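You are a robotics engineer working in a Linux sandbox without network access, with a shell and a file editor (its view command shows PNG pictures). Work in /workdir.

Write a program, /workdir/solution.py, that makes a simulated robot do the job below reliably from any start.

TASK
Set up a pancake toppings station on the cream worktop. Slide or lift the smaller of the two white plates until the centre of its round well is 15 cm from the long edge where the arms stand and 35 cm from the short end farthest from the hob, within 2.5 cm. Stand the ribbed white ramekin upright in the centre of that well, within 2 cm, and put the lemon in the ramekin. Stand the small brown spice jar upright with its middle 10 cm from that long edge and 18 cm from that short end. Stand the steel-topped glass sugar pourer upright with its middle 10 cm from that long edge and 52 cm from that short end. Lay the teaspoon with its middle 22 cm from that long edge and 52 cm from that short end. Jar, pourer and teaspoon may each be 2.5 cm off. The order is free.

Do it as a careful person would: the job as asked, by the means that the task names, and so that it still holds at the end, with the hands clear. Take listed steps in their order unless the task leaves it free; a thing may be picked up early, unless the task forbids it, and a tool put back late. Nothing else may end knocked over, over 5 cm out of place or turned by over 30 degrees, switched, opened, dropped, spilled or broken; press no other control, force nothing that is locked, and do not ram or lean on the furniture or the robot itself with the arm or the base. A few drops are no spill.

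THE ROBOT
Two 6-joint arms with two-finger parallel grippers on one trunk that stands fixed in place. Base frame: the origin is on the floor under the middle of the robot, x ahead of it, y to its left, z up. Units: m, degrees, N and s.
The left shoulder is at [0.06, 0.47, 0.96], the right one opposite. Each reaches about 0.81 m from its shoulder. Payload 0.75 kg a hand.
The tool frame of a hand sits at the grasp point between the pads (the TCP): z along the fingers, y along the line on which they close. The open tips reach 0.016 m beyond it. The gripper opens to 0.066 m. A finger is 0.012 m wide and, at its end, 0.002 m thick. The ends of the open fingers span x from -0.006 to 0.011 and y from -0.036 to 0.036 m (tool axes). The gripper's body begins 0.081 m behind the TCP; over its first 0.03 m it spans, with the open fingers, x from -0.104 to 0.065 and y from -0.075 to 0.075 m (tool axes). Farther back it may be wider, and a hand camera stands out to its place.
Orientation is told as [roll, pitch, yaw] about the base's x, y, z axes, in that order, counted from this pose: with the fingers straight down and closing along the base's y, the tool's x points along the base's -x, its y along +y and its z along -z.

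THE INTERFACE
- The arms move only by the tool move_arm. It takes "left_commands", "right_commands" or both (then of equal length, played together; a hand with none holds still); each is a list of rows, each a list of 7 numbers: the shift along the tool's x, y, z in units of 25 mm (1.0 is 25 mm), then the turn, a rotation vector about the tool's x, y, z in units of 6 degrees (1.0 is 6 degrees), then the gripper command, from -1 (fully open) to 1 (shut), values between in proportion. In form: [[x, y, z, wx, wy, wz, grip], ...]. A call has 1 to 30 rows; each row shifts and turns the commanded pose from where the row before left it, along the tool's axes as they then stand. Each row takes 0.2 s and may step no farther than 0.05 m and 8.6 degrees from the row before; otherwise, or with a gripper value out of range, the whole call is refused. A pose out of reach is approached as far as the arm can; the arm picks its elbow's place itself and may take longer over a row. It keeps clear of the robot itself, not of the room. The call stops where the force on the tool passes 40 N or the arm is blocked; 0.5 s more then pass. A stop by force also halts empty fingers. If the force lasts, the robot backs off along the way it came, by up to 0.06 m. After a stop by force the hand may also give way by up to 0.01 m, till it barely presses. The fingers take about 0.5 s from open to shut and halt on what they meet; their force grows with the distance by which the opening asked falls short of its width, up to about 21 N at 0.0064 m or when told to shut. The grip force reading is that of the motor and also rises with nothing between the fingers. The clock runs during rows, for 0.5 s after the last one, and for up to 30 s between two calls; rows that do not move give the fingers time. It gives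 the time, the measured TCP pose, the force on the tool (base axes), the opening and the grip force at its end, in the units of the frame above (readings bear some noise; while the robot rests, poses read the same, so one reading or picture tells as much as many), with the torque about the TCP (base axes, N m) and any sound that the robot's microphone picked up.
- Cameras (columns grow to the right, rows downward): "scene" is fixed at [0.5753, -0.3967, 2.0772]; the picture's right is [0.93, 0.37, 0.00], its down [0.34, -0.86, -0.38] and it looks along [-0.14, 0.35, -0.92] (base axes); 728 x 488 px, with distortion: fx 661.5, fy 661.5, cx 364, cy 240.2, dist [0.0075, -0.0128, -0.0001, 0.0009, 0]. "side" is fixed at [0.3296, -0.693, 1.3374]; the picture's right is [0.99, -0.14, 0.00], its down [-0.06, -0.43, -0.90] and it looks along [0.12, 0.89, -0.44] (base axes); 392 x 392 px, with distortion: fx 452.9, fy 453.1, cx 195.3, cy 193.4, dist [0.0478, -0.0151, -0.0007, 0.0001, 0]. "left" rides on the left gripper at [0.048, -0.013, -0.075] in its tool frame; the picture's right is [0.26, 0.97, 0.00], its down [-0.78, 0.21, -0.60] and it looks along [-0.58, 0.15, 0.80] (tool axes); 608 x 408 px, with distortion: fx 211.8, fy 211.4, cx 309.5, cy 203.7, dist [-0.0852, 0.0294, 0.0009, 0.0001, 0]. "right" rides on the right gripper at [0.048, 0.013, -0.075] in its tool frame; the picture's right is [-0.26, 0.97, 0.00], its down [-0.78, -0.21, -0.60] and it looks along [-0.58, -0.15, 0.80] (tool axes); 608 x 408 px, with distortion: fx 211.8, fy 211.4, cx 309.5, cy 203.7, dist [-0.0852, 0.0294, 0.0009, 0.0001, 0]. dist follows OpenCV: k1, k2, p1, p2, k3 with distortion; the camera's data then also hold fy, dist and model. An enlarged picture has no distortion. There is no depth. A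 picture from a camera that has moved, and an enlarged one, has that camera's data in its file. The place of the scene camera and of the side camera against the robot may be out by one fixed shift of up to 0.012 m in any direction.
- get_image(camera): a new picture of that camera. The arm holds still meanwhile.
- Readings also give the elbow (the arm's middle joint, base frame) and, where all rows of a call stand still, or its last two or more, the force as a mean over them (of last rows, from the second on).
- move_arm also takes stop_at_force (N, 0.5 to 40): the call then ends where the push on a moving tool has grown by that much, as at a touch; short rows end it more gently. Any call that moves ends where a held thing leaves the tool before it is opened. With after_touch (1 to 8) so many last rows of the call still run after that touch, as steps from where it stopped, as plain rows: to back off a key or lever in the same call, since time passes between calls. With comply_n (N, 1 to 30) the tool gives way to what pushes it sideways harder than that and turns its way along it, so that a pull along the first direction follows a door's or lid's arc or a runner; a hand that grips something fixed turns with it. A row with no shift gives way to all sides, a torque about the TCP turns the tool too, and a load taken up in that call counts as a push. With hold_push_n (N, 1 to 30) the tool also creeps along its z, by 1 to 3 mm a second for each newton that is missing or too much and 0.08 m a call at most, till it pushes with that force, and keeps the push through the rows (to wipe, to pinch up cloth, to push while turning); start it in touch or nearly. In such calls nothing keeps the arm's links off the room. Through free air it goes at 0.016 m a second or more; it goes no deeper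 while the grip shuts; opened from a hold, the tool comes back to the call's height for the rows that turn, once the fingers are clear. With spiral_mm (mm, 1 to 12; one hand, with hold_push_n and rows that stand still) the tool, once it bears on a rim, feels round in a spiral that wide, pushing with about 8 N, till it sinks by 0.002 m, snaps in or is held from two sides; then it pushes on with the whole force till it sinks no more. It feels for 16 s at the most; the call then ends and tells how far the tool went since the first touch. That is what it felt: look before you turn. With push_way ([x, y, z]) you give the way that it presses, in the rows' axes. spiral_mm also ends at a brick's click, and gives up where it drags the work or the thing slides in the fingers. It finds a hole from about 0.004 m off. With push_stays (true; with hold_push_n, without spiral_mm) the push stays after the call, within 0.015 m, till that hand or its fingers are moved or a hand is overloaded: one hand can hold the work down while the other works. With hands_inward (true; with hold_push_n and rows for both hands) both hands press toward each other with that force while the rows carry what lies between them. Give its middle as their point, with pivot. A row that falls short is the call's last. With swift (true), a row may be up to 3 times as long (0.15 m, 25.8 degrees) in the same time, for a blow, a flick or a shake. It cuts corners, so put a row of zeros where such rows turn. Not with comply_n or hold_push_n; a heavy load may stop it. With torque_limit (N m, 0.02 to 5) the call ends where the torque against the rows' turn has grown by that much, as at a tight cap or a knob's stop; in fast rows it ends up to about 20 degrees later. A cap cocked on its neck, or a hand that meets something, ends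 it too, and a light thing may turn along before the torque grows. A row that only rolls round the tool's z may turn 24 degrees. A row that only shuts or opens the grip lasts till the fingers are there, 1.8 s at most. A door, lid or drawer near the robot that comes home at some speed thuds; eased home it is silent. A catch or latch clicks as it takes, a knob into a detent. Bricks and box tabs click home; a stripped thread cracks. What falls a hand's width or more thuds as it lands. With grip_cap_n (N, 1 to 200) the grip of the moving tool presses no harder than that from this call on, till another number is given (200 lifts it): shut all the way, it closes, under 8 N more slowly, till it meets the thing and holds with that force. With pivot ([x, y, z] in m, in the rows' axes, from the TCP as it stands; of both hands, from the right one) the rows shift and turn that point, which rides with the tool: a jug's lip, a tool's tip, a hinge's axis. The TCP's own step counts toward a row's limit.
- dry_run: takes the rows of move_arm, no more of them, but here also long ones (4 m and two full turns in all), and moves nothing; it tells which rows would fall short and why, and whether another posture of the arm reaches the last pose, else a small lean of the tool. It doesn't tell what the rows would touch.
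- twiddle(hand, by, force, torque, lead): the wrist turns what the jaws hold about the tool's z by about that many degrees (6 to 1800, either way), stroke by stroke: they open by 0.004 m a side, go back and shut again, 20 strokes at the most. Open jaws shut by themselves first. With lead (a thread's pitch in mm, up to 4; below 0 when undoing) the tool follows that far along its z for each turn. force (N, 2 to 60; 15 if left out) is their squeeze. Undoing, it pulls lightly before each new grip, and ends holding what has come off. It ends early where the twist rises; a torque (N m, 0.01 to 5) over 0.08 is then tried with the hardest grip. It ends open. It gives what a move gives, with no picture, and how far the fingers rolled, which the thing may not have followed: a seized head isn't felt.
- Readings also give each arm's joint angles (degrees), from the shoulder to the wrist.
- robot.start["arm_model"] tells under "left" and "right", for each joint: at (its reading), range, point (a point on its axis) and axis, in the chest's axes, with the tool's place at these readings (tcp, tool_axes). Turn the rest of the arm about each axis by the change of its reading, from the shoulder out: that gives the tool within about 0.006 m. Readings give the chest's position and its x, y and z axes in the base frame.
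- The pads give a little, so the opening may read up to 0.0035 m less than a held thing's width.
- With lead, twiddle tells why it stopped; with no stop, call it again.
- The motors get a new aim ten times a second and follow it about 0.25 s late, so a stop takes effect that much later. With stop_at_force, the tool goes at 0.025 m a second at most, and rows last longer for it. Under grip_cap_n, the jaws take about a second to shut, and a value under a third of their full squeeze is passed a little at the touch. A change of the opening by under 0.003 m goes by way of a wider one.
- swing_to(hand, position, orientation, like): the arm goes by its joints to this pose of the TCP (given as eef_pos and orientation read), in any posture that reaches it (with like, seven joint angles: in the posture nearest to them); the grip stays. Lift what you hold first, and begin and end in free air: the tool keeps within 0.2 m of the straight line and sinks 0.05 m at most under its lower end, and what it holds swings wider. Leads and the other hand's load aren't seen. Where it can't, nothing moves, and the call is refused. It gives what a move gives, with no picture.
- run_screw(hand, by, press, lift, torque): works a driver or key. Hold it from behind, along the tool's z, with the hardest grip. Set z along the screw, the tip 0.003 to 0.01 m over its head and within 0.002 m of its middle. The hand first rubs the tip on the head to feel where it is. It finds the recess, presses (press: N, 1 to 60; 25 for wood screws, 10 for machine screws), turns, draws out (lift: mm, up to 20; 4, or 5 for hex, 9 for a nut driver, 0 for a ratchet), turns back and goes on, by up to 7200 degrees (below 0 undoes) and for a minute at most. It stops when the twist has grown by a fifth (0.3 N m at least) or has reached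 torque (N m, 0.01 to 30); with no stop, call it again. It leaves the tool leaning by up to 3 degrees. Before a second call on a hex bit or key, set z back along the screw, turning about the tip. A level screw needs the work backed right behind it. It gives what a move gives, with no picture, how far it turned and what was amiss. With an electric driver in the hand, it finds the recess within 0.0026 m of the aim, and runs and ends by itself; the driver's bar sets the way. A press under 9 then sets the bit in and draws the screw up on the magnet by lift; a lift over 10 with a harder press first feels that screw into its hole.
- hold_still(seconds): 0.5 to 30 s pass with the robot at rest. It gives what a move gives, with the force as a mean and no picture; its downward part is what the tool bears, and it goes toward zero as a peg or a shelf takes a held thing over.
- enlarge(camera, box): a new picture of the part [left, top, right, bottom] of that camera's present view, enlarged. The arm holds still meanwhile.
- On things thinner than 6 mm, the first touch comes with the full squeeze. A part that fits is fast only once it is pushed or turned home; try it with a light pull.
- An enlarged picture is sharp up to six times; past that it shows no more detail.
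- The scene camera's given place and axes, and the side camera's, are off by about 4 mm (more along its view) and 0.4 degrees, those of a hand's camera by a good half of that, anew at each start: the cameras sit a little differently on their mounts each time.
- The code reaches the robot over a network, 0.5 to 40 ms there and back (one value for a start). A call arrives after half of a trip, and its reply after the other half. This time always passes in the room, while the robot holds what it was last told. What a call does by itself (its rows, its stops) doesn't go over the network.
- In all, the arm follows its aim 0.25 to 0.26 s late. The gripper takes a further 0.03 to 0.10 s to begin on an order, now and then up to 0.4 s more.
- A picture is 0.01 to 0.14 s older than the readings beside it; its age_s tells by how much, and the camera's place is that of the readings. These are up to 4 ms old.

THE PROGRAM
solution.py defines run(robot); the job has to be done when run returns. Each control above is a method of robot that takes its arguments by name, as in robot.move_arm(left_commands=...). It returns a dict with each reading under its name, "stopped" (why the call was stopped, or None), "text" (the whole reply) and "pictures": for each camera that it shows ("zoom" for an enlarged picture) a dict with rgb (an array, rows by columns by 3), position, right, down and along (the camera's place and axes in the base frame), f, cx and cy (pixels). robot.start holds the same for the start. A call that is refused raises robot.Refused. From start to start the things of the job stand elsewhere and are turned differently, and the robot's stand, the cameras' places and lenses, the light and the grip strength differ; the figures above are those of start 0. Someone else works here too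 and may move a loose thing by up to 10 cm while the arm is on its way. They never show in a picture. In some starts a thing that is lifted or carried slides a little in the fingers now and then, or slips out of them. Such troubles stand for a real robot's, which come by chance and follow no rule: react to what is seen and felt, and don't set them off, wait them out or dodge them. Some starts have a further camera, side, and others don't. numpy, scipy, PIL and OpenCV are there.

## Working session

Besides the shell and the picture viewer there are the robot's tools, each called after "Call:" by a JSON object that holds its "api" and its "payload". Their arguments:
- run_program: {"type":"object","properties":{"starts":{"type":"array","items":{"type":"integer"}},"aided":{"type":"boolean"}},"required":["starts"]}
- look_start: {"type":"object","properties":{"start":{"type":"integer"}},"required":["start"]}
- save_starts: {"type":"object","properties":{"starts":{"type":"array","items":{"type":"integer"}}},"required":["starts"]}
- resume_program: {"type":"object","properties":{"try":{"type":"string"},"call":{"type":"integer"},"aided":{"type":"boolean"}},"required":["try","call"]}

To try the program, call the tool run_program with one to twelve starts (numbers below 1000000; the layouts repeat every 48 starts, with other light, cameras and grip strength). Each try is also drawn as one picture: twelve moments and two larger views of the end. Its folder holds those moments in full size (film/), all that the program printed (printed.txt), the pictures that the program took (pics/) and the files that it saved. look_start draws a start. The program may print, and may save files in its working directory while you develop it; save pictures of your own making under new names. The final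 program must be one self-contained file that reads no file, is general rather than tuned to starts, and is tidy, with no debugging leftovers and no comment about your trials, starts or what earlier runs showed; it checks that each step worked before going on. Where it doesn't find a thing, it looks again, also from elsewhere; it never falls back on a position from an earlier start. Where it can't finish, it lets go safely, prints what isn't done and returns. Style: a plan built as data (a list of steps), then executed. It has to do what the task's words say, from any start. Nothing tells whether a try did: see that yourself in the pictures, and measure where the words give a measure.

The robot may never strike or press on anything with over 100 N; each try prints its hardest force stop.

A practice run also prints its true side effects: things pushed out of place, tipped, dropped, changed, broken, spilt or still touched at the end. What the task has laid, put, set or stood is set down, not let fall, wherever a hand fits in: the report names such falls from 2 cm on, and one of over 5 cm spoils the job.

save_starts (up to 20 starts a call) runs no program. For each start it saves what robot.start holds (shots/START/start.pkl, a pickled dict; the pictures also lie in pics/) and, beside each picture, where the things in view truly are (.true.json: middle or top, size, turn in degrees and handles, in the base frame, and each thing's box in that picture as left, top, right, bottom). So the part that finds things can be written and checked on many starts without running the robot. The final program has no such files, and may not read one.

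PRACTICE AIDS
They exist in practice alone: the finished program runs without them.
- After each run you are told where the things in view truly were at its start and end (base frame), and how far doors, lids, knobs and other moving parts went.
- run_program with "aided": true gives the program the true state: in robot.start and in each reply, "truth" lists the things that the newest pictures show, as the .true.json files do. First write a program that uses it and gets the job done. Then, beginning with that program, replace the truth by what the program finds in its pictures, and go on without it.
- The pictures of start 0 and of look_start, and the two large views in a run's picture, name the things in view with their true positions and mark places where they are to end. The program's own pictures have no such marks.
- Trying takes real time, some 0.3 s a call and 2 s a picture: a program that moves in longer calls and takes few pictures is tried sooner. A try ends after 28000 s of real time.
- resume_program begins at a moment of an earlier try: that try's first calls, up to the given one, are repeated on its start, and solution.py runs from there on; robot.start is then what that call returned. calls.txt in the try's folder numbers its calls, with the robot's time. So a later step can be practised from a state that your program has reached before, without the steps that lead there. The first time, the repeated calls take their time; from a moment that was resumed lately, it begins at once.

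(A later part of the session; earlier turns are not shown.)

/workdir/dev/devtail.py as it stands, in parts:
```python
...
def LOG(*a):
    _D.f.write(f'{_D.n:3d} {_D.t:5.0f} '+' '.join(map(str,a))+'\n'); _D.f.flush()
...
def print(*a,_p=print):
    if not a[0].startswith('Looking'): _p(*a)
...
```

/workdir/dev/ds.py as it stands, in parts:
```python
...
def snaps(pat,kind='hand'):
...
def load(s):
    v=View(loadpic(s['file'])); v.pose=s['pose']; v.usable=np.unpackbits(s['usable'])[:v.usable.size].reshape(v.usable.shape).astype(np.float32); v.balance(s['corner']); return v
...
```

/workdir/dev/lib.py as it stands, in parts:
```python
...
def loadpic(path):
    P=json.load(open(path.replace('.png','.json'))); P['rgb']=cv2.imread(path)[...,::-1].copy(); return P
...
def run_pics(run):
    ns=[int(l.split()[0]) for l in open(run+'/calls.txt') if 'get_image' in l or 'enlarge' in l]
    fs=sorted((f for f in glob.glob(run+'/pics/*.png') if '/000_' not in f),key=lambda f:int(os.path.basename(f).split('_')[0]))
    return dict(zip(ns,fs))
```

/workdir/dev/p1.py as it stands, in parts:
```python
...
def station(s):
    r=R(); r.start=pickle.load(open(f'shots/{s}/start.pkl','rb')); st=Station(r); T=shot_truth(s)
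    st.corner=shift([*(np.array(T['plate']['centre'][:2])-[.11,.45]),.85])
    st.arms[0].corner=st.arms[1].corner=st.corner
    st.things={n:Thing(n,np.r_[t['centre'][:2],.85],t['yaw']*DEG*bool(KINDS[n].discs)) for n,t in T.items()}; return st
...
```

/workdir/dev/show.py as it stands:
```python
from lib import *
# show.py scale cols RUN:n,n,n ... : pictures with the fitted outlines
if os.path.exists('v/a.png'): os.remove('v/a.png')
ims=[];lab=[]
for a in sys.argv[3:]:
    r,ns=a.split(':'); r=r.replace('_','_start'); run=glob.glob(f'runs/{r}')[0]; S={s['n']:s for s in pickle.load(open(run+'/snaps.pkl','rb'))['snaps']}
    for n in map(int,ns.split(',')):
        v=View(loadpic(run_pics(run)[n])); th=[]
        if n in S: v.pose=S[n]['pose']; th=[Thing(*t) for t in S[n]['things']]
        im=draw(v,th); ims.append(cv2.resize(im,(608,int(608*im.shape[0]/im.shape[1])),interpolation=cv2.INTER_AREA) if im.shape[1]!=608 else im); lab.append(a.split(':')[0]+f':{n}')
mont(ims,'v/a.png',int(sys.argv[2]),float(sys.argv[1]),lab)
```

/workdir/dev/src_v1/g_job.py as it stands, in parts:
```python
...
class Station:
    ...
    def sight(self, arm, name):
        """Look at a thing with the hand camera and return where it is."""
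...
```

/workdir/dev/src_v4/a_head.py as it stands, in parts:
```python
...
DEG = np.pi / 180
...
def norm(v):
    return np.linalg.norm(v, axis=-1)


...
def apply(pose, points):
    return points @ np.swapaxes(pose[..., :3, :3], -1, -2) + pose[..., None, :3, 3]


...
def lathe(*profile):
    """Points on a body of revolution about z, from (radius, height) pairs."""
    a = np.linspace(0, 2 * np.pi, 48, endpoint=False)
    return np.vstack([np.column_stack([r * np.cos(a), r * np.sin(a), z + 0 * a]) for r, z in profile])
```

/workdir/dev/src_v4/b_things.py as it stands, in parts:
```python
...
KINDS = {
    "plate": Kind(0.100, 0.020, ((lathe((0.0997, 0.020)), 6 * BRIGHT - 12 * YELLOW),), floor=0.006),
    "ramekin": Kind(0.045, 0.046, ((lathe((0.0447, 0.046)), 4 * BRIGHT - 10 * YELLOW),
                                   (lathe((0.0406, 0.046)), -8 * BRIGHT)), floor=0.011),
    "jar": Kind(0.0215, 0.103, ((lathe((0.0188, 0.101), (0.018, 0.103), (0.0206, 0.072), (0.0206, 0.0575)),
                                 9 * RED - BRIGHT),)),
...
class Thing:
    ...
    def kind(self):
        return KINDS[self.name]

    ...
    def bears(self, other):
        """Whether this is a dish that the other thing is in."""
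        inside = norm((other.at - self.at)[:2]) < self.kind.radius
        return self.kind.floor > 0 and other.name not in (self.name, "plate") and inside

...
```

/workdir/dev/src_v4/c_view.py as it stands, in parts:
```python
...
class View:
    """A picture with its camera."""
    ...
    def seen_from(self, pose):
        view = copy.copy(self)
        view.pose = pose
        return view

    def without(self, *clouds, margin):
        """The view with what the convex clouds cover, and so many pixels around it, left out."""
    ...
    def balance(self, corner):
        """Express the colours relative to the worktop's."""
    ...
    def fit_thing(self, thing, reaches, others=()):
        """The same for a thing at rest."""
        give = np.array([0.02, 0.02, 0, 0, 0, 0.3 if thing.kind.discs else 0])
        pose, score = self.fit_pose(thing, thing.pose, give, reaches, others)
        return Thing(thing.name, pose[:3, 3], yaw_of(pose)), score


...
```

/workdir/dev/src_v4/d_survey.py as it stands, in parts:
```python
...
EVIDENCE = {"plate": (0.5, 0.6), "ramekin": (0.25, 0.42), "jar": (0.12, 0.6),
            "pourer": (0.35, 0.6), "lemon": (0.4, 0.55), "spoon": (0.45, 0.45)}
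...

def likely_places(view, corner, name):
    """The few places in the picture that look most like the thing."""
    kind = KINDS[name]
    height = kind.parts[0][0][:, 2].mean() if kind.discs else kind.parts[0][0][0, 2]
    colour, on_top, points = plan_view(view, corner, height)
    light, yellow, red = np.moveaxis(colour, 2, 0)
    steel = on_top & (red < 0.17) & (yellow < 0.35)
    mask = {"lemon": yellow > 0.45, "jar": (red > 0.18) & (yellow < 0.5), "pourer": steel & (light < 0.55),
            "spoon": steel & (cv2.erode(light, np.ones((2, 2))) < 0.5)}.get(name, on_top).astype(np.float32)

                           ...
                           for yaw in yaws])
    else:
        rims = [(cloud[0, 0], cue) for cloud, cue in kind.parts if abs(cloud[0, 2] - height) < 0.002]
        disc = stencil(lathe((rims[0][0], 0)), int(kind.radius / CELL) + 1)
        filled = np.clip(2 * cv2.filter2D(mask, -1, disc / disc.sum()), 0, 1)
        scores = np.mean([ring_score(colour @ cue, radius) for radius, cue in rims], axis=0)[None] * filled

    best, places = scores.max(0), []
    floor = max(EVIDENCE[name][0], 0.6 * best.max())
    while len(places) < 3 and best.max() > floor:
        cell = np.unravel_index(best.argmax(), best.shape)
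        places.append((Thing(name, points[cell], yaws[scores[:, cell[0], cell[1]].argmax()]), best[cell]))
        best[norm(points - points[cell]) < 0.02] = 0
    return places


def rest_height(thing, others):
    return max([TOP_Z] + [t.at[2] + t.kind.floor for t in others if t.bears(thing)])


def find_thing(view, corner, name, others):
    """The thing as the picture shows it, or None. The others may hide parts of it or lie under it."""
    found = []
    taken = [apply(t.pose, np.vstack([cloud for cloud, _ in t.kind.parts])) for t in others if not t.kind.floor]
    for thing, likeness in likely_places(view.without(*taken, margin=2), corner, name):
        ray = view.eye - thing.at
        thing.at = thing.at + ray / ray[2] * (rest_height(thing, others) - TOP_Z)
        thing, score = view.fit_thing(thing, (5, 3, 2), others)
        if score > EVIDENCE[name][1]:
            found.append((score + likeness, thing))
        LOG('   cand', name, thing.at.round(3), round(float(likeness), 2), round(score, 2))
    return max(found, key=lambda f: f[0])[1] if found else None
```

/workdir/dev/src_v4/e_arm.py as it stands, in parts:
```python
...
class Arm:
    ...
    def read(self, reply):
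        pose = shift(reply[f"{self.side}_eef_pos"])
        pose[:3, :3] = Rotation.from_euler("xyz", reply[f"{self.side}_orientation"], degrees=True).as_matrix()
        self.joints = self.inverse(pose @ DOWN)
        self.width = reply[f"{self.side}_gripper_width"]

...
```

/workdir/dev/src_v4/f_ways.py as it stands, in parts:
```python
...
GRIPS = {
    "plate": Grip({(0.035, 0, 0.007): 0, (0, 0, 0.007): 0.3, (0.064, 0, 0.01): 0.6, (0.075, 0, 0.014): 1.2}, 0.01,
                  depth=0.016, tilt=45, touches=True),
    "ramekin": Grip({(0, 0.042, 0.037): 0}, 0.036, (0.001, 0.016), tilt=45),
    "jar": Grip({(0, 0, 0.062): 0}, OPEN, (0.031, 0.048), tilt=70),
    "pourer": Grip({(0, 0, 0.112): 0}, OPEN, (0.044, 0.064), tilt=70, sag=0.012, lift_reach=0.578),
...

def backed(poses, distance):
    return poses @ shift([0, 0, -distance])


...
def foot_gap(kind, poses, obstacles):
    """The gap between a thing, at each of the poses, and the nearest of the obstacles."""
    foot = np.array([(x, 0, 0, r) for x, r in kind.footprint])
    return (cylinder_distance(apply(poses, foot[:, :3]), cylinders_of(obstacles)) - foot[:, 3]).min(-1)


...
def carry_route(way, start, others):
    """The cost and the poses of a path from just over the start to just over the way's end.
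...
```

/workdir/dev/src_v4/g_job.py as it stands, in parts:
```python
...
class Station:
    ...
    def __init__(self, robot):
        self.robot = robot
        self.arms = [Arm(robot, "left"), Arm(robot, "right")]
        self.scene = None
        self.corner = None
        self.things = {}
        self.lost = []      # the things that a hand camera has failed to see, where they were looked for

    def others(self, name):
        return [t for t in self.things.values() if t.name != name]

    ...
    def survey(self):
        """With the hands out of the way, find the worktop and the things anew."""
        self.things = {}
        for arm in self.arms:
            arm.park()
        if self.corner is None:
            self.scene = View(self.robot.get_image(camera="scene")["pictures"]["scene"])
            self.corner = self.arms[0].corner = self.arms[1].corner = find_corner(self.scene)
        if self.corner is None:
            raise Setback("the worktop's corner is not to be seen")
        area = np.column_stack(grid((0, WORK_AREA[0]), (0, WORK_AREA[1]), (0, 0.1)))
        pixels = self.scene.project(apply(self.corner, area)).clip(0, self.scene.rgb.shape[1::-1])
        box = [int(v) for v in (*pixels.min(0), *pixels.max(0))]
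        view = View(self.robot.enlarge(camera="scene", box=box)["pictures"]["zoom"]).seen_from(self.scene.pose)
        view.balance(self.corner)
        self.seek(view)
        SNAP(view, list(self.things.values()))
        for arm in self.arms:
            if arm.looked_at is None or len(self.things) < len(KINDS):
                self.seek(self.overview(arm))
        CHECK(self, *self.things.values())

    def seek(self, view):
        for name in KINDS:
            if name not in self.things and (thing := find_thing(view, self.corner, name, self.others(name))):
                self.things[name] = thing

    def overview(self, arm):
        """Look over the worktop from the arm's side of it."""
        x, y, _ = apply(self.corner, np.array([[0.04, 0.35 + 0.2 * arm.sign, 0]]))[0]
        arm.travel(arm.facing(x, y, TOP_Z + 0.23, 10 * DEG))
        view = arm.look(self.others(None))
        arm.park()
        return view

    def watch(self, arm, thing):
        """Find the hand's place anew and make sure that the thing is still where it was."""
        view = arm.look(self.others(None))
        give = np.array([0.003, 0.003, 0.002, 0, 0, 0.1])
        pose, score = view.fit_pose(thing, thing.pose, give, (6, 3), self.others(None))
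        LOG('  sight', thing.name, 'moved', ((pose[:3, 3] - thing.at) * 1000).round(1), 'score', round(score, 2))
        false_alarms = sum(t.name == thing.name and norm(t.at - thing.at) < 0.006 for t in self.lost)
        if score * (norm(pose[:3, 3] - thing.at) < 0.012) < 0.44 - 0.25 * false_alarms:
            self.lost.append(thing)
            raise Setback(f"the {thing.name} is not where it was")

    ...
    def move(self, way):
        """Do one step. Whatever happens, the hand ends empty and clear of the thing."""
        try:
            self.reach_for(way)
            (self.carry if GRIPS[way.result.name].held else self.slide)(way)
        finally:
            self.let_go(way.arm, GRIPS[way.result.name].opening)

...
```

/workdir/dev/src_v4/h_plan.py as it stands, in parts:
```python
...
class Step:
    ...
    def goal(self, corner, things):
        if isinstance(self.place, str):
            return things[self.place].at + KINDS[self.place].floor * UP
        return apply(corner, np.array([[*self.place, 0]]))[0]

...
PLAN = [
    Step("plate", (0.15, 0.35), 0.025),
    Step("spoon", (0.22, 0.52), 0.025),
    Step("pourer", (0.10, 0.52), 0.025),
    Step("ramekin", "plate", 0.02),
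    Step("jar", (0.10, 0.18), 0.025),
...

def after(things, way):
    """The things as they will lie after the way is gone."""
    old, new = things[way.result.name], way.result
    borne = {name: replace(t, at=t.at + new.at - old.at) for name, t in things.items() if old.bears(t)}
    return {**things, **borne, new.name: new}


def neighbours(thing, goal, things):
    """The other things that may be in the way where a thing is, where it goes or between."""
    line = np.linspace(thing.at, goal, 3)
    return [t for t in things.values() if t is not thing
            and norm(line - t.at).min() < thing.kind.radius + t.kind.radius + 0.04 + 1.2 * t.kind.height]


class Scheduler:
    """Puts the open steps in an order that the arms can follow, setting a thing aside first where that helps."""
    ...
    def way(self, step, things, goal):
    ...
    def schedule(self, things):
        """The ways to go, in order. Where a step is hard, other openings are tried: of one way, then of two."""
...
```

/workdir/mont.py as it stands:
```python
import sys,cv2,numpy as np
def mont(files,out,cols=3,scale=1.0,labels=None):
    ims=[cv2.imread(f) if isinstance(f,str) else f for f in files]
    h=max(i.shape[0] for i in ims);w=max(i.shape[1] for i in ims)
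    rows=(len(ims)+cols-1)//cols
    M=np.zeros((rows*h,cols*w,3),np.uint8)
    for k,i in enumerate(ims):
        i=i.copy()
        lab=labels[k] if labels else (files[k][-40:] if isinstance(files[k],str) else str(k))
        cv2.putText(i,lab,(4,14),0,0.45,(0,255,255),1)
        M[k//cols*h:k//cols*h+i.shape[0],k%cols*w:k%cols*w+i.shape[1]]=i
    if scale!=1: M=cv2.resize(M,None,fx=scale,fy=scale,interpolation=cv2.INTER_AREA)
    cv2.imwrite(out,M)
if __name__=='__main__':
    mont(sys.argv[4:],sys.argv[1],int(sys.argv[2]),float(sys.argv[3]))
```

```bash
cd /workdir && W=210 ./lg '022_start82' 'STEP|peek|grip|STOP|sunk|SURV|cand (ram|lem)|sight|SETB' 228 275; python3 dev/show.py 0.8 2 022_82:238,245,264,250
```

```text
== runs/022_start82
228 peek lemon [0.449, -0.003, 0.913] tilt 27 yaw 92.0 [0.866, 0.959] hand [0.45 0.001 0.92] w 0.0508
229 grip r 0.061 -> 0.0609
231 peek lemon [0.448, -0.003, 0.911] tilt 21 yaw 90.0 [0.867, 0.954] hand [0.445 -0.023 0.988] w 0.0609
234 grip r 0.066 -> 0.066
235 cand lemon [0.444 0.011 0.856] 0.93 0.86
238 cand ramekin [0.403 0.066 0.856] 0.27 0.48
238 SURVEY plate [155 349 0] e[1 1] jar [103 181 0] e[2 1] pourer [103 519 0] e[2 2] lemon [154 358 6] e[6 11] y-4 spoon [222 520 0] e[1 2] y0 ramekin [113 413 6] e[-37 65]
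238 STEP lemon right cost 2.4 to [0.25 0.07] skew -10 x 7 op 66 | tilt 27 lean -10 q[45 -37 51 18 54 -57] | tilt 27 lean -10 q[12 -50 76 30 53 -92]
242 sight lemon moved [0.6 4.3 1.1] score 0.33
244 peek lemon [0.448, -0.003, 0.911] tilt 21 yaw 90.0 [0.867, 0.954] hand [0.436 -0.058 1.019] w 0.066
244 SETBACK the lemon is not where it was
247 cand lemon [0.444 0.011 0.856] 0.93 0.86
250 cand ramekin [0.404 0.066 0.856] 0.26 0.47
250 SURVEY plate [155 349 0] e[1 1] jar [103 181 0] e[2 1] pourer [103 519 0] e[2 2] lemon [154 358 6] e[6 11] y-3 spoon [222 520 0] e[1 2] y0 ramekin [114 413 6] e[-36 65]
250 STEP lemon right cost 2.3 to [0.25 0.07] skew -10 x 7 op 66 | tilt 27 lean -10 q[45 -36 50 19 55 -59] | tilt 27 lean -10 q[12 -50 76 30 54 -93]
254 sight lemon moved [-0.4 4.6 1] score 0.33
256 sight lemon moved [2.9 2.7 1.1] score 0.24
258 sight lemon moved [1.8 3.5 1.4] score 0.22
266 peek lemon [0.432, -0.038, 0.912] tilt 26 yaw 82.0 [0.864, 0.96] hand [0.435 -0.03 0.913] w 0.0636
266 SETBACK the hand does not get to its place
275 cand lemon [0.374 -0.179 0.85] 0.53 0.35
275 cand lemon [0.564 -0.005 0.85] 0.48 0.3
275 cand lemon [0.552 0.004 0.85] 0.46 0.29
275 SURVEY plate [152 344 0] e[1 1] jar [102 182 0] e[1 2] pourer [103 519 0] e[2 2] spoon [222 520 0] e[1 2] y0Traceback (most recent call last):
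  File "/workdir/dev/show.py", line 8, in <module>
    v=View(loadpic(run_pics(run)[n])); th=[]
                   ~~~~~~~~~~~~~^^^
KeyError: 238
```

```bash
cd /workdir && cat dev/show.py; sed -n 235,238p runs/022_start82/calls.txt; python3 - <<'E'
import sys; sys.path.insert(0,'dev')
from lib import *
P=run_pics('runs/022_start82'); a=cv2.imread(P[235]); b=cv2.imread(P[237]); print(a.shape,b.shape)
h=max(a.shape[0],b.shape[0]); cv2.imwrite('v/a.png',np.hstack([np.pad(x,((0,h-x.shape[0]),(0,0),(0,0))) for x in(a,b)]))
E
```

```text
from lib import *
# show.py scale cols RUN:n,n,n ... : pictures with the fitted outlines
if os.path.exists('v/a.png'): os.remove('v/a.png')
ims=[];lab=[]
for a in sys.argv[3:]:
    r,ns=a.split(':'); r=r.replace('_','_start'); run=glob.glob(f'runs/{r}')[0]; S={s['n']:s for s in pickle.load(open(run+'/snaps.pkl','rb'))['snaps']}
    for n in map(int,ns.split(',')):
        v=View(loadpic(run_pics(run)[n])); th=[]
        if n in S: v.pose=S[n]['pose']; th=[Thing(*t) for t in S[n]['things']]
        im=draw(v,th); ims.append(cv2.resize(im,(608,int(608*im.shape[0]/im.shape[1])),interpolation=cv2.INTER_AREA) if im.shape[1]!=608 else im); lab.append(a.split(':')[0]+f':{n}')
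mont(ims,'v/a.png',int(sys.argv[2]),float(sys.argv[1]),lab)
235 347.4 s enlarge
236 351.6 s move_arm
237 351.6 s get_image
238 354.0 s move_arm
(485, 728, 3) (408, 608, 3)
```

View /workdir/v/a.png

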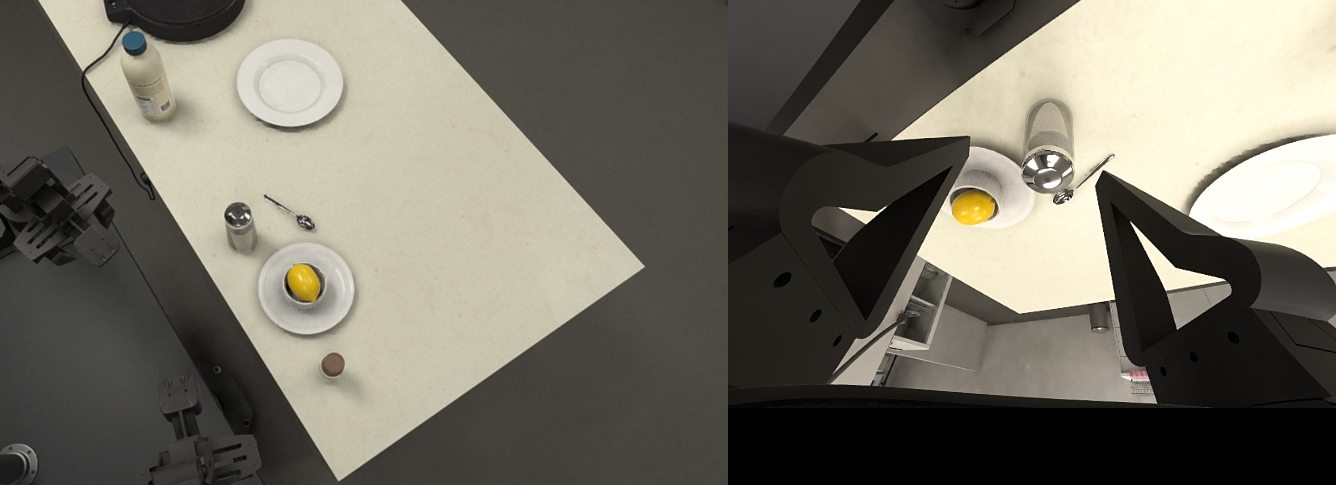

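```bash
cd /workdir && cat > dev/sv.py <<'E'
from lib import *
def surveys(pat,hand=False):
    for run in sorted(glob.glob('runs/'+pat)):
        if not os.path.exists(run+'/snaps.pkl'): continue
        D=pickle.load(open(run+'/snaps.pkl','rb')); P=run_pics(run)
        if D['c0'] is None: continue
        kinds={int(l.split()[0]):l.split()[3] for l in open(run+'/calls.txt')}
        off=np.r_[D['c0']+[.2,.3]-apply(D['corner'],np.array([[.2,.3,0]]))[0,:2],0]
        for s in D['snaps']:
            if s['n']>0 and (kinds[s['n']]=='enlarge')!=hand:
                if hand and s['pose'][2,3]<1.12: continue
                v=View(loadpic(P[s['n']])).seen_from(s['pose'])
                v.usable=np.unpackbits(s['usable'])[:v.usable.size].reshape(v.usable.shape).astype(np.float32); v.balance(D['corner'])
                T={n:Thing(n,np.r_[t['centre'][:2],.85]-off,t['yaw']*DEG*bool(KINDS[n].discs)) for n,t in s['truth'].items()}
                for n in KINDS:
                    if n in T: T[n].at[2]=rest_height(T[n],[t for t in T.values() if t.name!=n])
                yield f"{run[5:].replace('start','')}:{s['n']}",v,D['corner'],T,s
E
cat > /tmp/a.py <<'E'
import sys; sys.path.insert(0,'dev')
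from sv import *
EVIDENCE['ramekin']=(0.08,0); R={}
for lab,v,c,T,s in surveys('0[12][2469]*'):
    if abs(s['truth']['ramekin']['centre'][2]-.876)>.01: continue
    k='lemon' if T['ramekin'].bears(T['lemon']) else 'plate' if T['plate'].bears(T['ramekin']) else 'top'
    o=[T['plate']]; tl=0;fs=(0,0)
    for t,l in likely_places(v,c,'ramekin'):
        if norm((t.at-T['ramekin'].at)[:2])<.012: tl=max(tl,l)
        else: fs=max(fs,(v.fit_thing(t,(5,3,2),o)[1],l))
    t,sc=v.fit_thing(T['ramekin'],(5,3,2),o)
    R.setdefault(k,[]).append((tl,sc,*fs,norm(t.at-T['ramekin'].at)))
for k,a in R.items(): print(k,len(a),'true like, score, false score, like, err\n',np.percentile(a,[0,5,50,95,100],axis=0).round(3))
E
OMP_NUM_THREADS=1 python3 /tmp/a.py
```

```text
top 341 true like, score, false score, like, err
 [[0.816 0.749 0.    0.    0.   ]
 [0.829 0.814 0.    0.    0.   ]
 [0.892 0.887 0.    0.    0.001]
 [0.95  0.924 0.    0.    0.003]
 [0.951 0.928 0.    0.    0.003]]
plate 103 true like, score, false score, like, err
 [[0.711 0.661 0.    0.    0.   ]
 [0.721 0.675 0.    0.    0.   ]
 [0.821 0.776 0.    0.    0.001]
 [0.882 0.865 0.    0.    0.003]
 [0.905 0.88  0.    0.    0.004]]
lemon 59 true like, score, false score, like, err
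 [[0.203 0.506 0.    0.    0.   ]
 [0.315 0.558 0.    0.    0.   ]
 [0.586 0.637 0.    0.    0.001]
 [0.686 0.717 0.308 0.178 0.002]
 [0.736 0.738 0.355 0.222 0.004]]
```

```bash
cd /workdir && cat > /tmp/a.py <<'E'
import sys; sys.path.insert(0,'dev')
from sv import *
R={}; n=0
for lab,v,c,T,s in surveys('0[12][269]*',True):
    if s['pose'][2,3]<1.16 or len(T)<6: continue
    if not (s['n']<12 or n%5==0): n+=1; continue
    n+=1
    for name in KINDS:
        o=[t for t in T.values() if t.name!=name]
        if norm(T[name].at-s['pose'][:3,3])<.2: continue
        t=find_thing(v,c,name,o); LOGS.clear()
        hid=v.without(apply(T[name].pose,lathe((KINDS[name].radius,0),(KINDS[name].radius,KINDS[name].height))),margin=3)
        f=find_thing(hid,c,name,o)
        r=R.setdefault(name,[0,0,0,[]]); r[0]+=1; r[1]+=bool(t and norm((t.at-T[name].at)[:2])<.015); r[2]+=bool(t and norm((t.at-T[name].at)[:2])>=.015)
        if f and norm((f.at-T[name].at)[:2])>=.015: r[3].append(lab+' '+LOGS[0].split(']')[1])
for k,r in R.items(): print(k,r)
E
OMP_NUM_THREADS=1 timeout 550 python3 /tmp/a.py; grep -h -B12 'plate is not where' runs/022*/log.txt runs/016*/log.txt | grep 'sight' | cut -c1-80
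```

```text
 76   157   sight plate moved [0.5 0.3 0.2] score 0.55
 78   158   sight plate moved [-0.2 -0.1  0.2] score 0.44
 80   160   sight plate moved [ 0.2  0.9 -0.4] score 0.36
 16    34   sight plate moved [0. 0. 0.] score 0.0
 92   148   sight plate moved [0.9 3.  1.2] score 0.5
 94   150   sight plate moved [1.8 2.1 1.7] score 0.33
 77   176   sight plate moved [-0.3 -0.3 -0.3] score 0.58
 79   179   sight plate moved [-0.4 -0.2 -0.3] score 0.47
 81   180   sight plate moved [-0.2 -0.7 -0.6] score 0.3
 76   168   sight plate moved [0.5 0.4 0.4] score 0.65
 78   170   sight plate moved [0.4 0.3 0.4] score 0.54
 80   171   sight plate moved [1.2 0.  0.8] score 0.38
 16    30   sight plate moved [ 0.3 -0.   0.1] score 0.63
 18    32   sight plate moved [ 0.4  0.2 -0.1] score 0.52
 20    33   sight plate moved [0.4 0.4 0. ] score 0.41
 16    31   sight plate moved [-0.2  0.1  0.7] score 0.8
 18    32   sight plate moved [0. 0. 0.] score 0.0
 16    36   sight plate moved [0.1 0.5 0.5] score 0.31
 78   182   sight plate moved [-0.5 -0.1 -0. ] score 0.64
 80   184   sight plate moved [-0.4  0.4 -0.7] score 0.47
 82   186   sight plate moved [-1.   0.3 -0.8] score 0.42
```

```bash
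cd /workdir && sed -i "s/'0\[12\]\[269\]\*'/'0[12][26]*'/; s/if not (s\['n'\]<12 or n%5==0)/if not s['n']<12/; s/<1.16/<1.1/" /tmp/a.py && time OMP_NUM_THREADS=1 timeout 500 python3 /tmp/a.py; python3 dev/show.py 0.7 2 022_69:80 022_79:94
```

```text
plate [68, 34, 0, []]
ramekin [68, 35, 0, []]
jar [68, 33, 3, []]
pourer [68, 26, 0, []]
lemon [68, 47, 1, []]
spoon [68, 34, 5, ['012_10:11  0.47 0.46', '012_11:8  0.47 0.48', '012_4:8  0.45 0.55', '012_7:8  0.47 0.48', '012_7:11  0.54 0.48', '012_9:8  0.48 0.6', '016_26:8  0.47 0.45', '016_29:8  0.47 0.53', '016_34:8  0.46 0.56', '022_49:8  0.49 0.51', '022_62:8  0.47 0.49', '022_62:11  0.47 0.69', '022_77:8  0.46 0.53', '022_82:8  0.45 0.53']]
real	4m24.175s
user	4m17.009s
sys	0m6.235s
```

View /workdir/v/a.png

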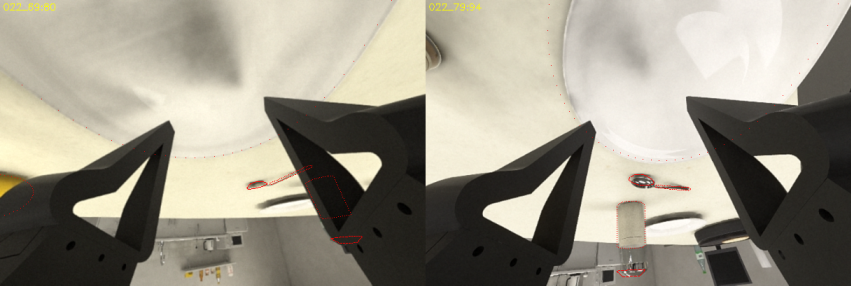

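```bash
cd /workdir && python3 - <<'E'
import sys; sys.path.append('dev'); from ed import *
sub('d','def find_thing(',None,'''def find_thing(view, corner, name, others, expected=None, caution=0.0):
    """The thing as the picture shows it, or None. The others may hide parts of it or lie under it.

    The place where it is expected is examined too, however little it looks like the thing at first sight.
    """
    taken = [apply(t.pose, np.vstack([cloud for cloud, _ in t.kind.parts])) for t in others if not t.kind.floor]
    least_likeness, least_score = EVIDENCE[name]
    places = likely_places(view.without(*taken, margin=2), corner, name, least_likeness + caution)
    found = []
    for thing, likeness in places + ([(expected, least_likeness)] if expected else []):
        ray = view.eye - thing.at
        thing = replace(thing, at=thing.at + ray / ray[2] * (rest_height(thing, others) - thing.at[2]))
        thing, score = view.fit_thing(thing, (5, 3, 2), others)
        if score > least_score:
            found.append((score + likeness, thing))
        LOG('   cand', name, thing.at.round(3), round(float(likeness), 2), round(score, 2))
    return max(found, key=lambda f: f[0])[1] if found else None


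''')
rep('d','def likely_places(view, corner, name):\n    """The few places in the picture that look most like the thing."""','def likely_places(view, corner, name, least):\n    """The few places in the picture that look most like the thing, each with its likeness."""')
rep('d','max(EVIDENCE[name][0], 0.6','max(least, 0.6')
rep('g','''        self.things = {}
        self.lost''','''        self.things = {}    # as the last survey shows them
        self.expected = {}  # as they should lie after what has been done since
        self.lost''')
rep('g','self.seek(self.overview(arm))','self.seek(self.overview(arm), caution=0.15)')
sub('g','    def seek(self','    def overview(','''    def seek(self, view, caution=0.0):
        for name in [name for name in KINDS if name not in self.things]:
            thing = find_thing(view, self.corner, name, self.others(name), self.expected.get(name), caution)
            if thing:
                self.things[name] = self.expected[name] = thing

''')
rep('g','''            (self.carry if GRIPS[way.result.name].held else self.slide)(way)
''','''            (self.carry if GRIPS[way.result.name].held else self.slide)(way)
            self.expected.update(after(self.things, way))
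''')
rep('g','''< 0.44 - 0.25 * false_alarms:''','''< needed - 0.25 * false_alarms:''')
rep('g','''        false_alarms = sum''','''        needed = 0.27 if thing.name == "plate" else 0.44    # from close by, the plate's rim is faint
        false_alarms = sum''')
rep('g','give, (6, 3), self','give, (8, 3), self')
s=open('src/h_plan.py').read(); a=s[s.index('def after('):s.index('def neighbours(')]
rep('h',a,''); rep('f','def backed(',a+'def backed(')
E
cat > /tmp/a.py <<'E'
import sys; sys.path.insert(0,'dev')
from sv import *
# phantom scores: expected place = where the thing was at other times of the run / goal, while it is truly elsewhere
R={n:[] for n in KINDS}; TT={n:[] for n in KINDS}; hand=len(sys.argv)>1
for lab,v,c,T,s in surveys('0[12][26]*',hand):
    if len(T)<6 or (hand and s['n']>12): continue
    for st in PLAN:
        n=st.name; o=[t for t in T.values() if t.name!=n]; e=Thing(n,st.goal(c,T),-1.2*bool(KINDS[n].discs))
        t,sc=v.fit_thing(e,(5,3,2),o)
        if norm((t.at-T[n].at)[:2])>.02: R[n].append((round(sc,2),lab))
for n in R: print(n,EVIDENCE[n][1],sorted(R[n])[-4:])
E
export OMP_NUM_THREADS=1; python3 /tmp/a.py > /tmp/1 & python3 /tmp/a.py h; wait; cat /tmp/1
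```

```text
plate 0.6 [(0.0, '022_79:11'), (0.0, '022_79:8'), (0.0, '022_82:11'), (0.0, '022_82:8')]
ramekin 0.42 [(0.0, '022_79:11'), (0.0, '022_79:8'), (0.0, '022_82:11'), (0.0, '022_82:8')]
jar 0.6 [(0.0, '022_79:11'), (0.0, '022_79:8'), (0.0, '022_82:11'), (0.0, '022_82:8')]
pourer 0.6 [(0.1, '012_0:8'), (0.1, '016_29:8'), (0.1, '022_58:8'), (0.1, '022_62:8')]
lemon 0.55 [(0.0, '022_79:11'), (0.0, '022_79:8'), (0.0, '022_82:11'), (0.0, '022_82:8')]
spoon 0.45 [(0.23, '022_62:11'), (0.25, '022_49:11'), (0.35, '012_1:11'), (0.59, '012_7:11')]
plate 0.6 [(0.22, '016_24:36'), (0.22, '016_26:35'), (0.23, '016_35:6'), (0.24, '016_35:36')]
ramekin 0.42 [(0.16, '022_62:35'), (0.16, '022_62:71'), (0.17, '016_31:43'), (0.17, '016_31:79')]
jar 0.6 [(0.19, '016_33:35'), (0.19, '016_33:62'), (0.19, '016_33:88'), (0.2, '016_33:6')]
pourer 0.6 [(0.14, '022_58:80'), (0.22, '022_63:197'), (0.23, '022_63:172'), (0.32, '022_60:74')]
lemon 0.55 [(0.0, '022_82:35'), (0.0, '022_82:6'), (0.0, '022_82:72'), (0.0, '022_82:95')]
spoon 0.45 [(0.16, '022_62:35'), (0.16, '022_62:6'), (0.19, '016_31:6'), (0.36, '022_79:21')]
```

```bash
cd /workdir && python3 - <<'E'
import sys; sys.path.append('dev'); from ed import *
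rep('g','self.seek(self.overview(arm), caution=0.15)','self.seek(self.overview(arm), {}, caution=0.15)')
rep('g','        self.seek(view)\n','        self.seek(view, self.expected)\n')
rep('g','def seek(self, view, caution=0.0)','def seek(self, view, expected, caution=0.0)')
rep('g','self.expected.get(name), caution','expected.get(name), caution')
E
cat > /tmp/a.py <<'E'
import sys; sys.path.insert(0,'dev')
from p1 import *
if sys.argv[1]=='1': PLAN[1],PLAN[2]=PLAN[2],PLAN[1]
o=[]
for s in range(36):
    st=station(s); ws=Scheduler(st,PLAN).schedule(st.things); T=st.things; over=0
    for w in ws:
        n=w.result.name
        if n in('pourer','jar'):
            ot=[t for t in T.values() if t.name!=n]; r=carry_route(w,w.take,ot)[1]@w.hold
            over+=(foot_gap(w.result.kind,r,ot)<0).mean()*norm(np.diff(r[:,:2,3],axis=0)).sum()
        T=after(T,w)
    o.append((len(ws),over*100,max(w.cost for w in ws if w.result.name=='spoon')))
o=np.array(o); print(sys.argv[1],o.mean(0).round(2)); print(o[:,1].round().astype(int)); print(o[:,2].round(1))
E
export OMP_NUM_THREADS=1; python3 /tmp/a.py 0 > /tmp/1 & python3 /tmp/a.py 1; wait; cat /tmp/1; grep -h -B9 'left the tool' runs/0[12][24692]*/log.txt | awk '/peek/{p=$0} /STOPPED.*left the/{print p}' | sed -E 's/ +/ /g; s/hand.*//' | cut -c1-100 | awk '{print $4}' | sort | uniq -c; cat runs/0[12][24692]*/log.txt | awk '$3=="STEP"{c=$4} $3=="grip"&&$5=="0"{n[c]++} /SETBACK.*left the/{s[c]++} /SETBACK.*slid/{d[c]++} END{for(k in n)print k,n[k],s[k]+0,d[k]+0}'
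```

```text
1 [6.58 0.85 2.12]
[0 0 0 0 0 0 0 0 0 0 0 0 0 0 0 7 6 0 0 0 0 0 0 0 0 0 6 0 0 0 0 0 0 0 6 6]
[1.3 0.5 1.  3.9 3.6 1.  0.8 1.2 1.  0.9 4.1 1.  4.7 1.1 0.5 3.7 0.7 0.8 1.1 0.9 1.6 8.9 1.  2.9 0.7 4.5 3.6 1.1 7.4 1.6 2.2 1.  2.2 1.2 0.8 1.7]
0 [6.53 1.73 2.29]
[0 6 0 0 0 0 5 0 0 0 0 0 0 0 8 7 0 0 0 0 0 0 7 0 0 0 6 0 0 0 6 5 0 0 6 6]
[1.3 0.8 2.1 3.9 3.6 1.4 2.9 2.4 2.5 2.3 4.1 1.6 3.7 1.8 1.5 3.7 3.2 0.8 1.1 1.2 2.1 4.5 1.4 2.  1.7 4.5 1.3 1.1 7.4 1.6 2.2 1.  2.2 1.2 0.8 1.2]
      3 pourer
      2 ramekin
jar 51 0 1
ramekin 55 2 0
spoon 80 0 0
lemon 52 0 0
pourer 103 3 3
```

```bash
cd /workdir && wc -l src/*.py && cat build.py && cat src/a_head.py src/b_things.py
```

```text
   96 src/a_head.py
   74 src/b_things.py
  221 src/c_view.py
  141 src/d_survey.py
  314 src/e_arm.py
  233 src/f_ways.py
  188 src/g_job.py
  186 src/h_plan.py
 1453 total
import sys,glob,re
s=''.join(open(f).read() for f in sorted(glob.glob('/workdir/src/*.py')))
if 'final' in sys.argv: s=''.join(l for l in s.splitlines(True) if not re.match(r'\s*(LOG|SNAP|CHECK|PEEK)\(',l))
else: s+=''.join(open(f).read() for f in sys.argv[1:])+open('/workdir/dev/devtail.py').read()
compile(s,'s','exec'); open('/workdir/solution.py','w').write(s); print(len(s.splitlines()),'lines')
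"""Set up a pancake toppings station on the cream worktop.

The scene camera gives a map of the worktop and the six things. Each hand finds its own place in
that map with its camera, since the motor readings are degrees and millimetres off. The plan is a
list of steps; each is carried out, measured in a new picture and repeated if it does not hold.
Lengths are in metres, angles in radians, and poses are 4 x 4 matrices in the base frame.
"""
import copy
from contextlib import suppress
from dataclasses import dataclass, replace
from functools import lru_cache
from itertools import chain

import cv2
import numpy as np
from scipy.spatial.transform import Rotation

DEG = np.pi / 180
UP = np.array([0.0, 0.0, 1.0])
TOP_Z = 0.85        # height of the worktop
TOP_WIDTH = 0.80    # from long edge to long edge
WORK_AREA = (0.62, 0.86)    # the part of it, from the corner, in which things are sought and the hands come down
STATION_LENGTH = 0.665      # nothing is brought farther than this from the short end, toward the cook's things


# ---------------------------------------------------------------- geometry

def norm(v):
    return np.linalg.norm(v, axis=-1)


def unit(v):
    return v / np.maximum(norm(v), 1e-12)[..., None]


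def wrap(angle):
    return (angle + np.pi) % (2 * np.pi) - np.pi


def turn(axis, angle):
    """Rotation about x, y or z (0, 1, 2); an array of angles gives an array of poses."""
    i, j = (axis + 1) % 3, (axis + 2) % 3
    pose = np.tile(np.eye(4), np.shape(angle) + (1, 1))
    pose[..., i, i] = pose[..., j, j] = np.cos(angle)
    pose[..., j, i] = np.sin(angle)
    pose[..., i, j] = -pose[..., j, i]
    return pose


def shift(vector):
    pose = np.tile(np.eye(4), np.shape(vector)[:-1] + (1, 1))
    pose[..., :3, 3] = vector
    return pose


def yaw_of(pose):
    return np.arctan2(pose[1, 0], pose[0, 0])


def apply(pose, points):
    return points @ np.swapaxes(pose[..., :3, :3], -1, -2) + pose[..., None, :3, 3]


def nudge(pose, twist):
    """Shift a pose by twist[:3] and turn it about its own origin by twist[3:] (base axes)."""
    out = np.array(pose)
    out[..., :3, :3] = Rotation.from_rotvec(twist[3:]).as_matrix() @ pose[..., :3, :3]
    out[..., :3, 3] += twist[:3]
    return out


def twist_between(a, b):
    return np.r_[b[:3, 3] - a[:3, 3], Rotation.from_matrix(b[:3, :3] @ a[:3, :3].T).as_rotvec()]


def straight(*poses, step=0.01):
    """Closely spaced poses along the straight lines through the given ones."""
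    path = [poses[0]]
    for a, b in zip(poses, poses[1:]):
        twist = twist_between(a, b)
        count = int(max(norm(twist[:3]), 0.15 * norm(twist[3:])) / step) + 1
        path += [nudge(a, twist * k / count) for k in range(1, count + 1)]


def grid(*axes):
    """Every combination of the values, as one flat array for each axis."""
    return [a.ravel() for a in np.meshgrid(*axes, indexing="ij")]


def lathe(*profile):
    """Points on a body of revolution about z, from (radius, height) pairs."""
    a = np.linspace(0, 2 * np.pi, 48, endpoint=False)
    return np.vstack([np.column_stack([r * np.cos(a), r * np.sin(a), z + 0 * a]) for r, z in profile])


# ---------------------------------------------------------------- the things

# Colour cues, relative to the worktop's colour. The two tints hardly change in a shadow.
BRIGHT, YELLOW, RED = np.eye(3, dtype=np.float32)


@dataclass(frozen=True)
class Kind:
    radius: float
    height: float
    parts: tuple        # (points of a convex part, cue that is higher inside its outline than outside)
    discs: tuple = ()   # footprint of a long thing, as (place along its x, radius)
    floor: float = 0.0  # of a dish: the height at which things rest in it

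    @property
    def footprint(self):
        return self.discs or ((0.0, self.radius),)


def lemon_body():
    s = np.sin(np.linspace(-1.5, 1.5, 25))
    return lathe(*zip(0.0284 * (1 - abs(s) ** 2.25) ** (1 / 2.25), 0.038 * s))[:, [2, 0, 1]] + 0.0285 * UP


def spoon_handle():
    spine = [(0.018, 0.0018, 0.0135), (-0.02, 0.0032, 0.009), (-0.062, 0.0042, 0.0025), (-0.069, 0.002, 0.0025)]
    return np.array([(x, side * w, z - under) for x, w, z in spine for side in (-1, 1) for under in (0, 0.0025)])


def spoon_bowl():
    return lathe((1, 0.009), (0.7, 0.003), (0.3, 0.0005)) * [0.0233, 0.014, 1] + [0.047, 0, 0]


STEEL = -3 * BRIGHT - 6 * YELLOW
KINDS = {
    "plate": Kind(0.100, 0.020, ((lathe((0.0997, 0.020)), 6 * BRIGHT - 12 * YELLOW),), floor=0.006),
    "ramekin": Kind(0.045, 0.046, ((lathe((0.0447, 0.046)), 4 * BRIGHT - 10 * YELLOW),
                                   (lathe((0.0406, 0.046)), -8 * BRIGHT)), floor=0.011),
    "jar": Kind(0.0215, 0.103, ((lathe((0.0188, 0.101), (0.018, 0.103), (0.0206, 0.072), (0.0206, 0.0575)),
                                 9 * RED - BRIGHT),)),
    "pourer": Kind(0.034, 0.135, ((lathe((0.0268, 0.1245), (0.0155, 0.133)), -3 * BRIGHT),
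                                  (lathe((0.0284, 0.0853), (0.033, 0.003)), -7 * BRIGHT))),
    "lemon": Kind(0.042, 0.057, ((lemon_body(), 3 * YELLOW),), ((-0.012, 0.029), (0.012, 0.029))),
    "spoon": Kind(0.070, 0.014, ((spoon_handle(), STEEL), (spoon_bowl(), STEEL)),
                  ((0.055, 0.015), (0.037, 0.015)) + tuple((x, 0.006) for x in np.arange(-0.064, 0.02, 0.01))),
}


@dataclass(eq=False)
class Thing:
    name: str
    at: np.ndarray      # the point under its middle on which it rests
    yaw: float = 0.0

    @property
    def kind(self):
        return KINDS[self.name]

    @property
    def pose(self):
        return shift(self.at) @ turn(2, self.yaw)

    def bears(self, other):
        """Whether this is a dish that the other thing is in."""
        inside = norm((other.at - self.at)[:2]) < self.kind.radius
        return self.kind.floor > 0 and other.name not in (self.name, "plate") and inside

    def cylinders(self):
        """The room it takes, as rows of x, y, radius and top."""
        along, radius = np.transpose(self.kind.footprint)
        xy = self.at[:2] + along[:, None] * self.pose[:2, 0]
        return np.column_stack([xy, radius, np.full(len(xy), self.at[2] + self.kind.height)])
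```

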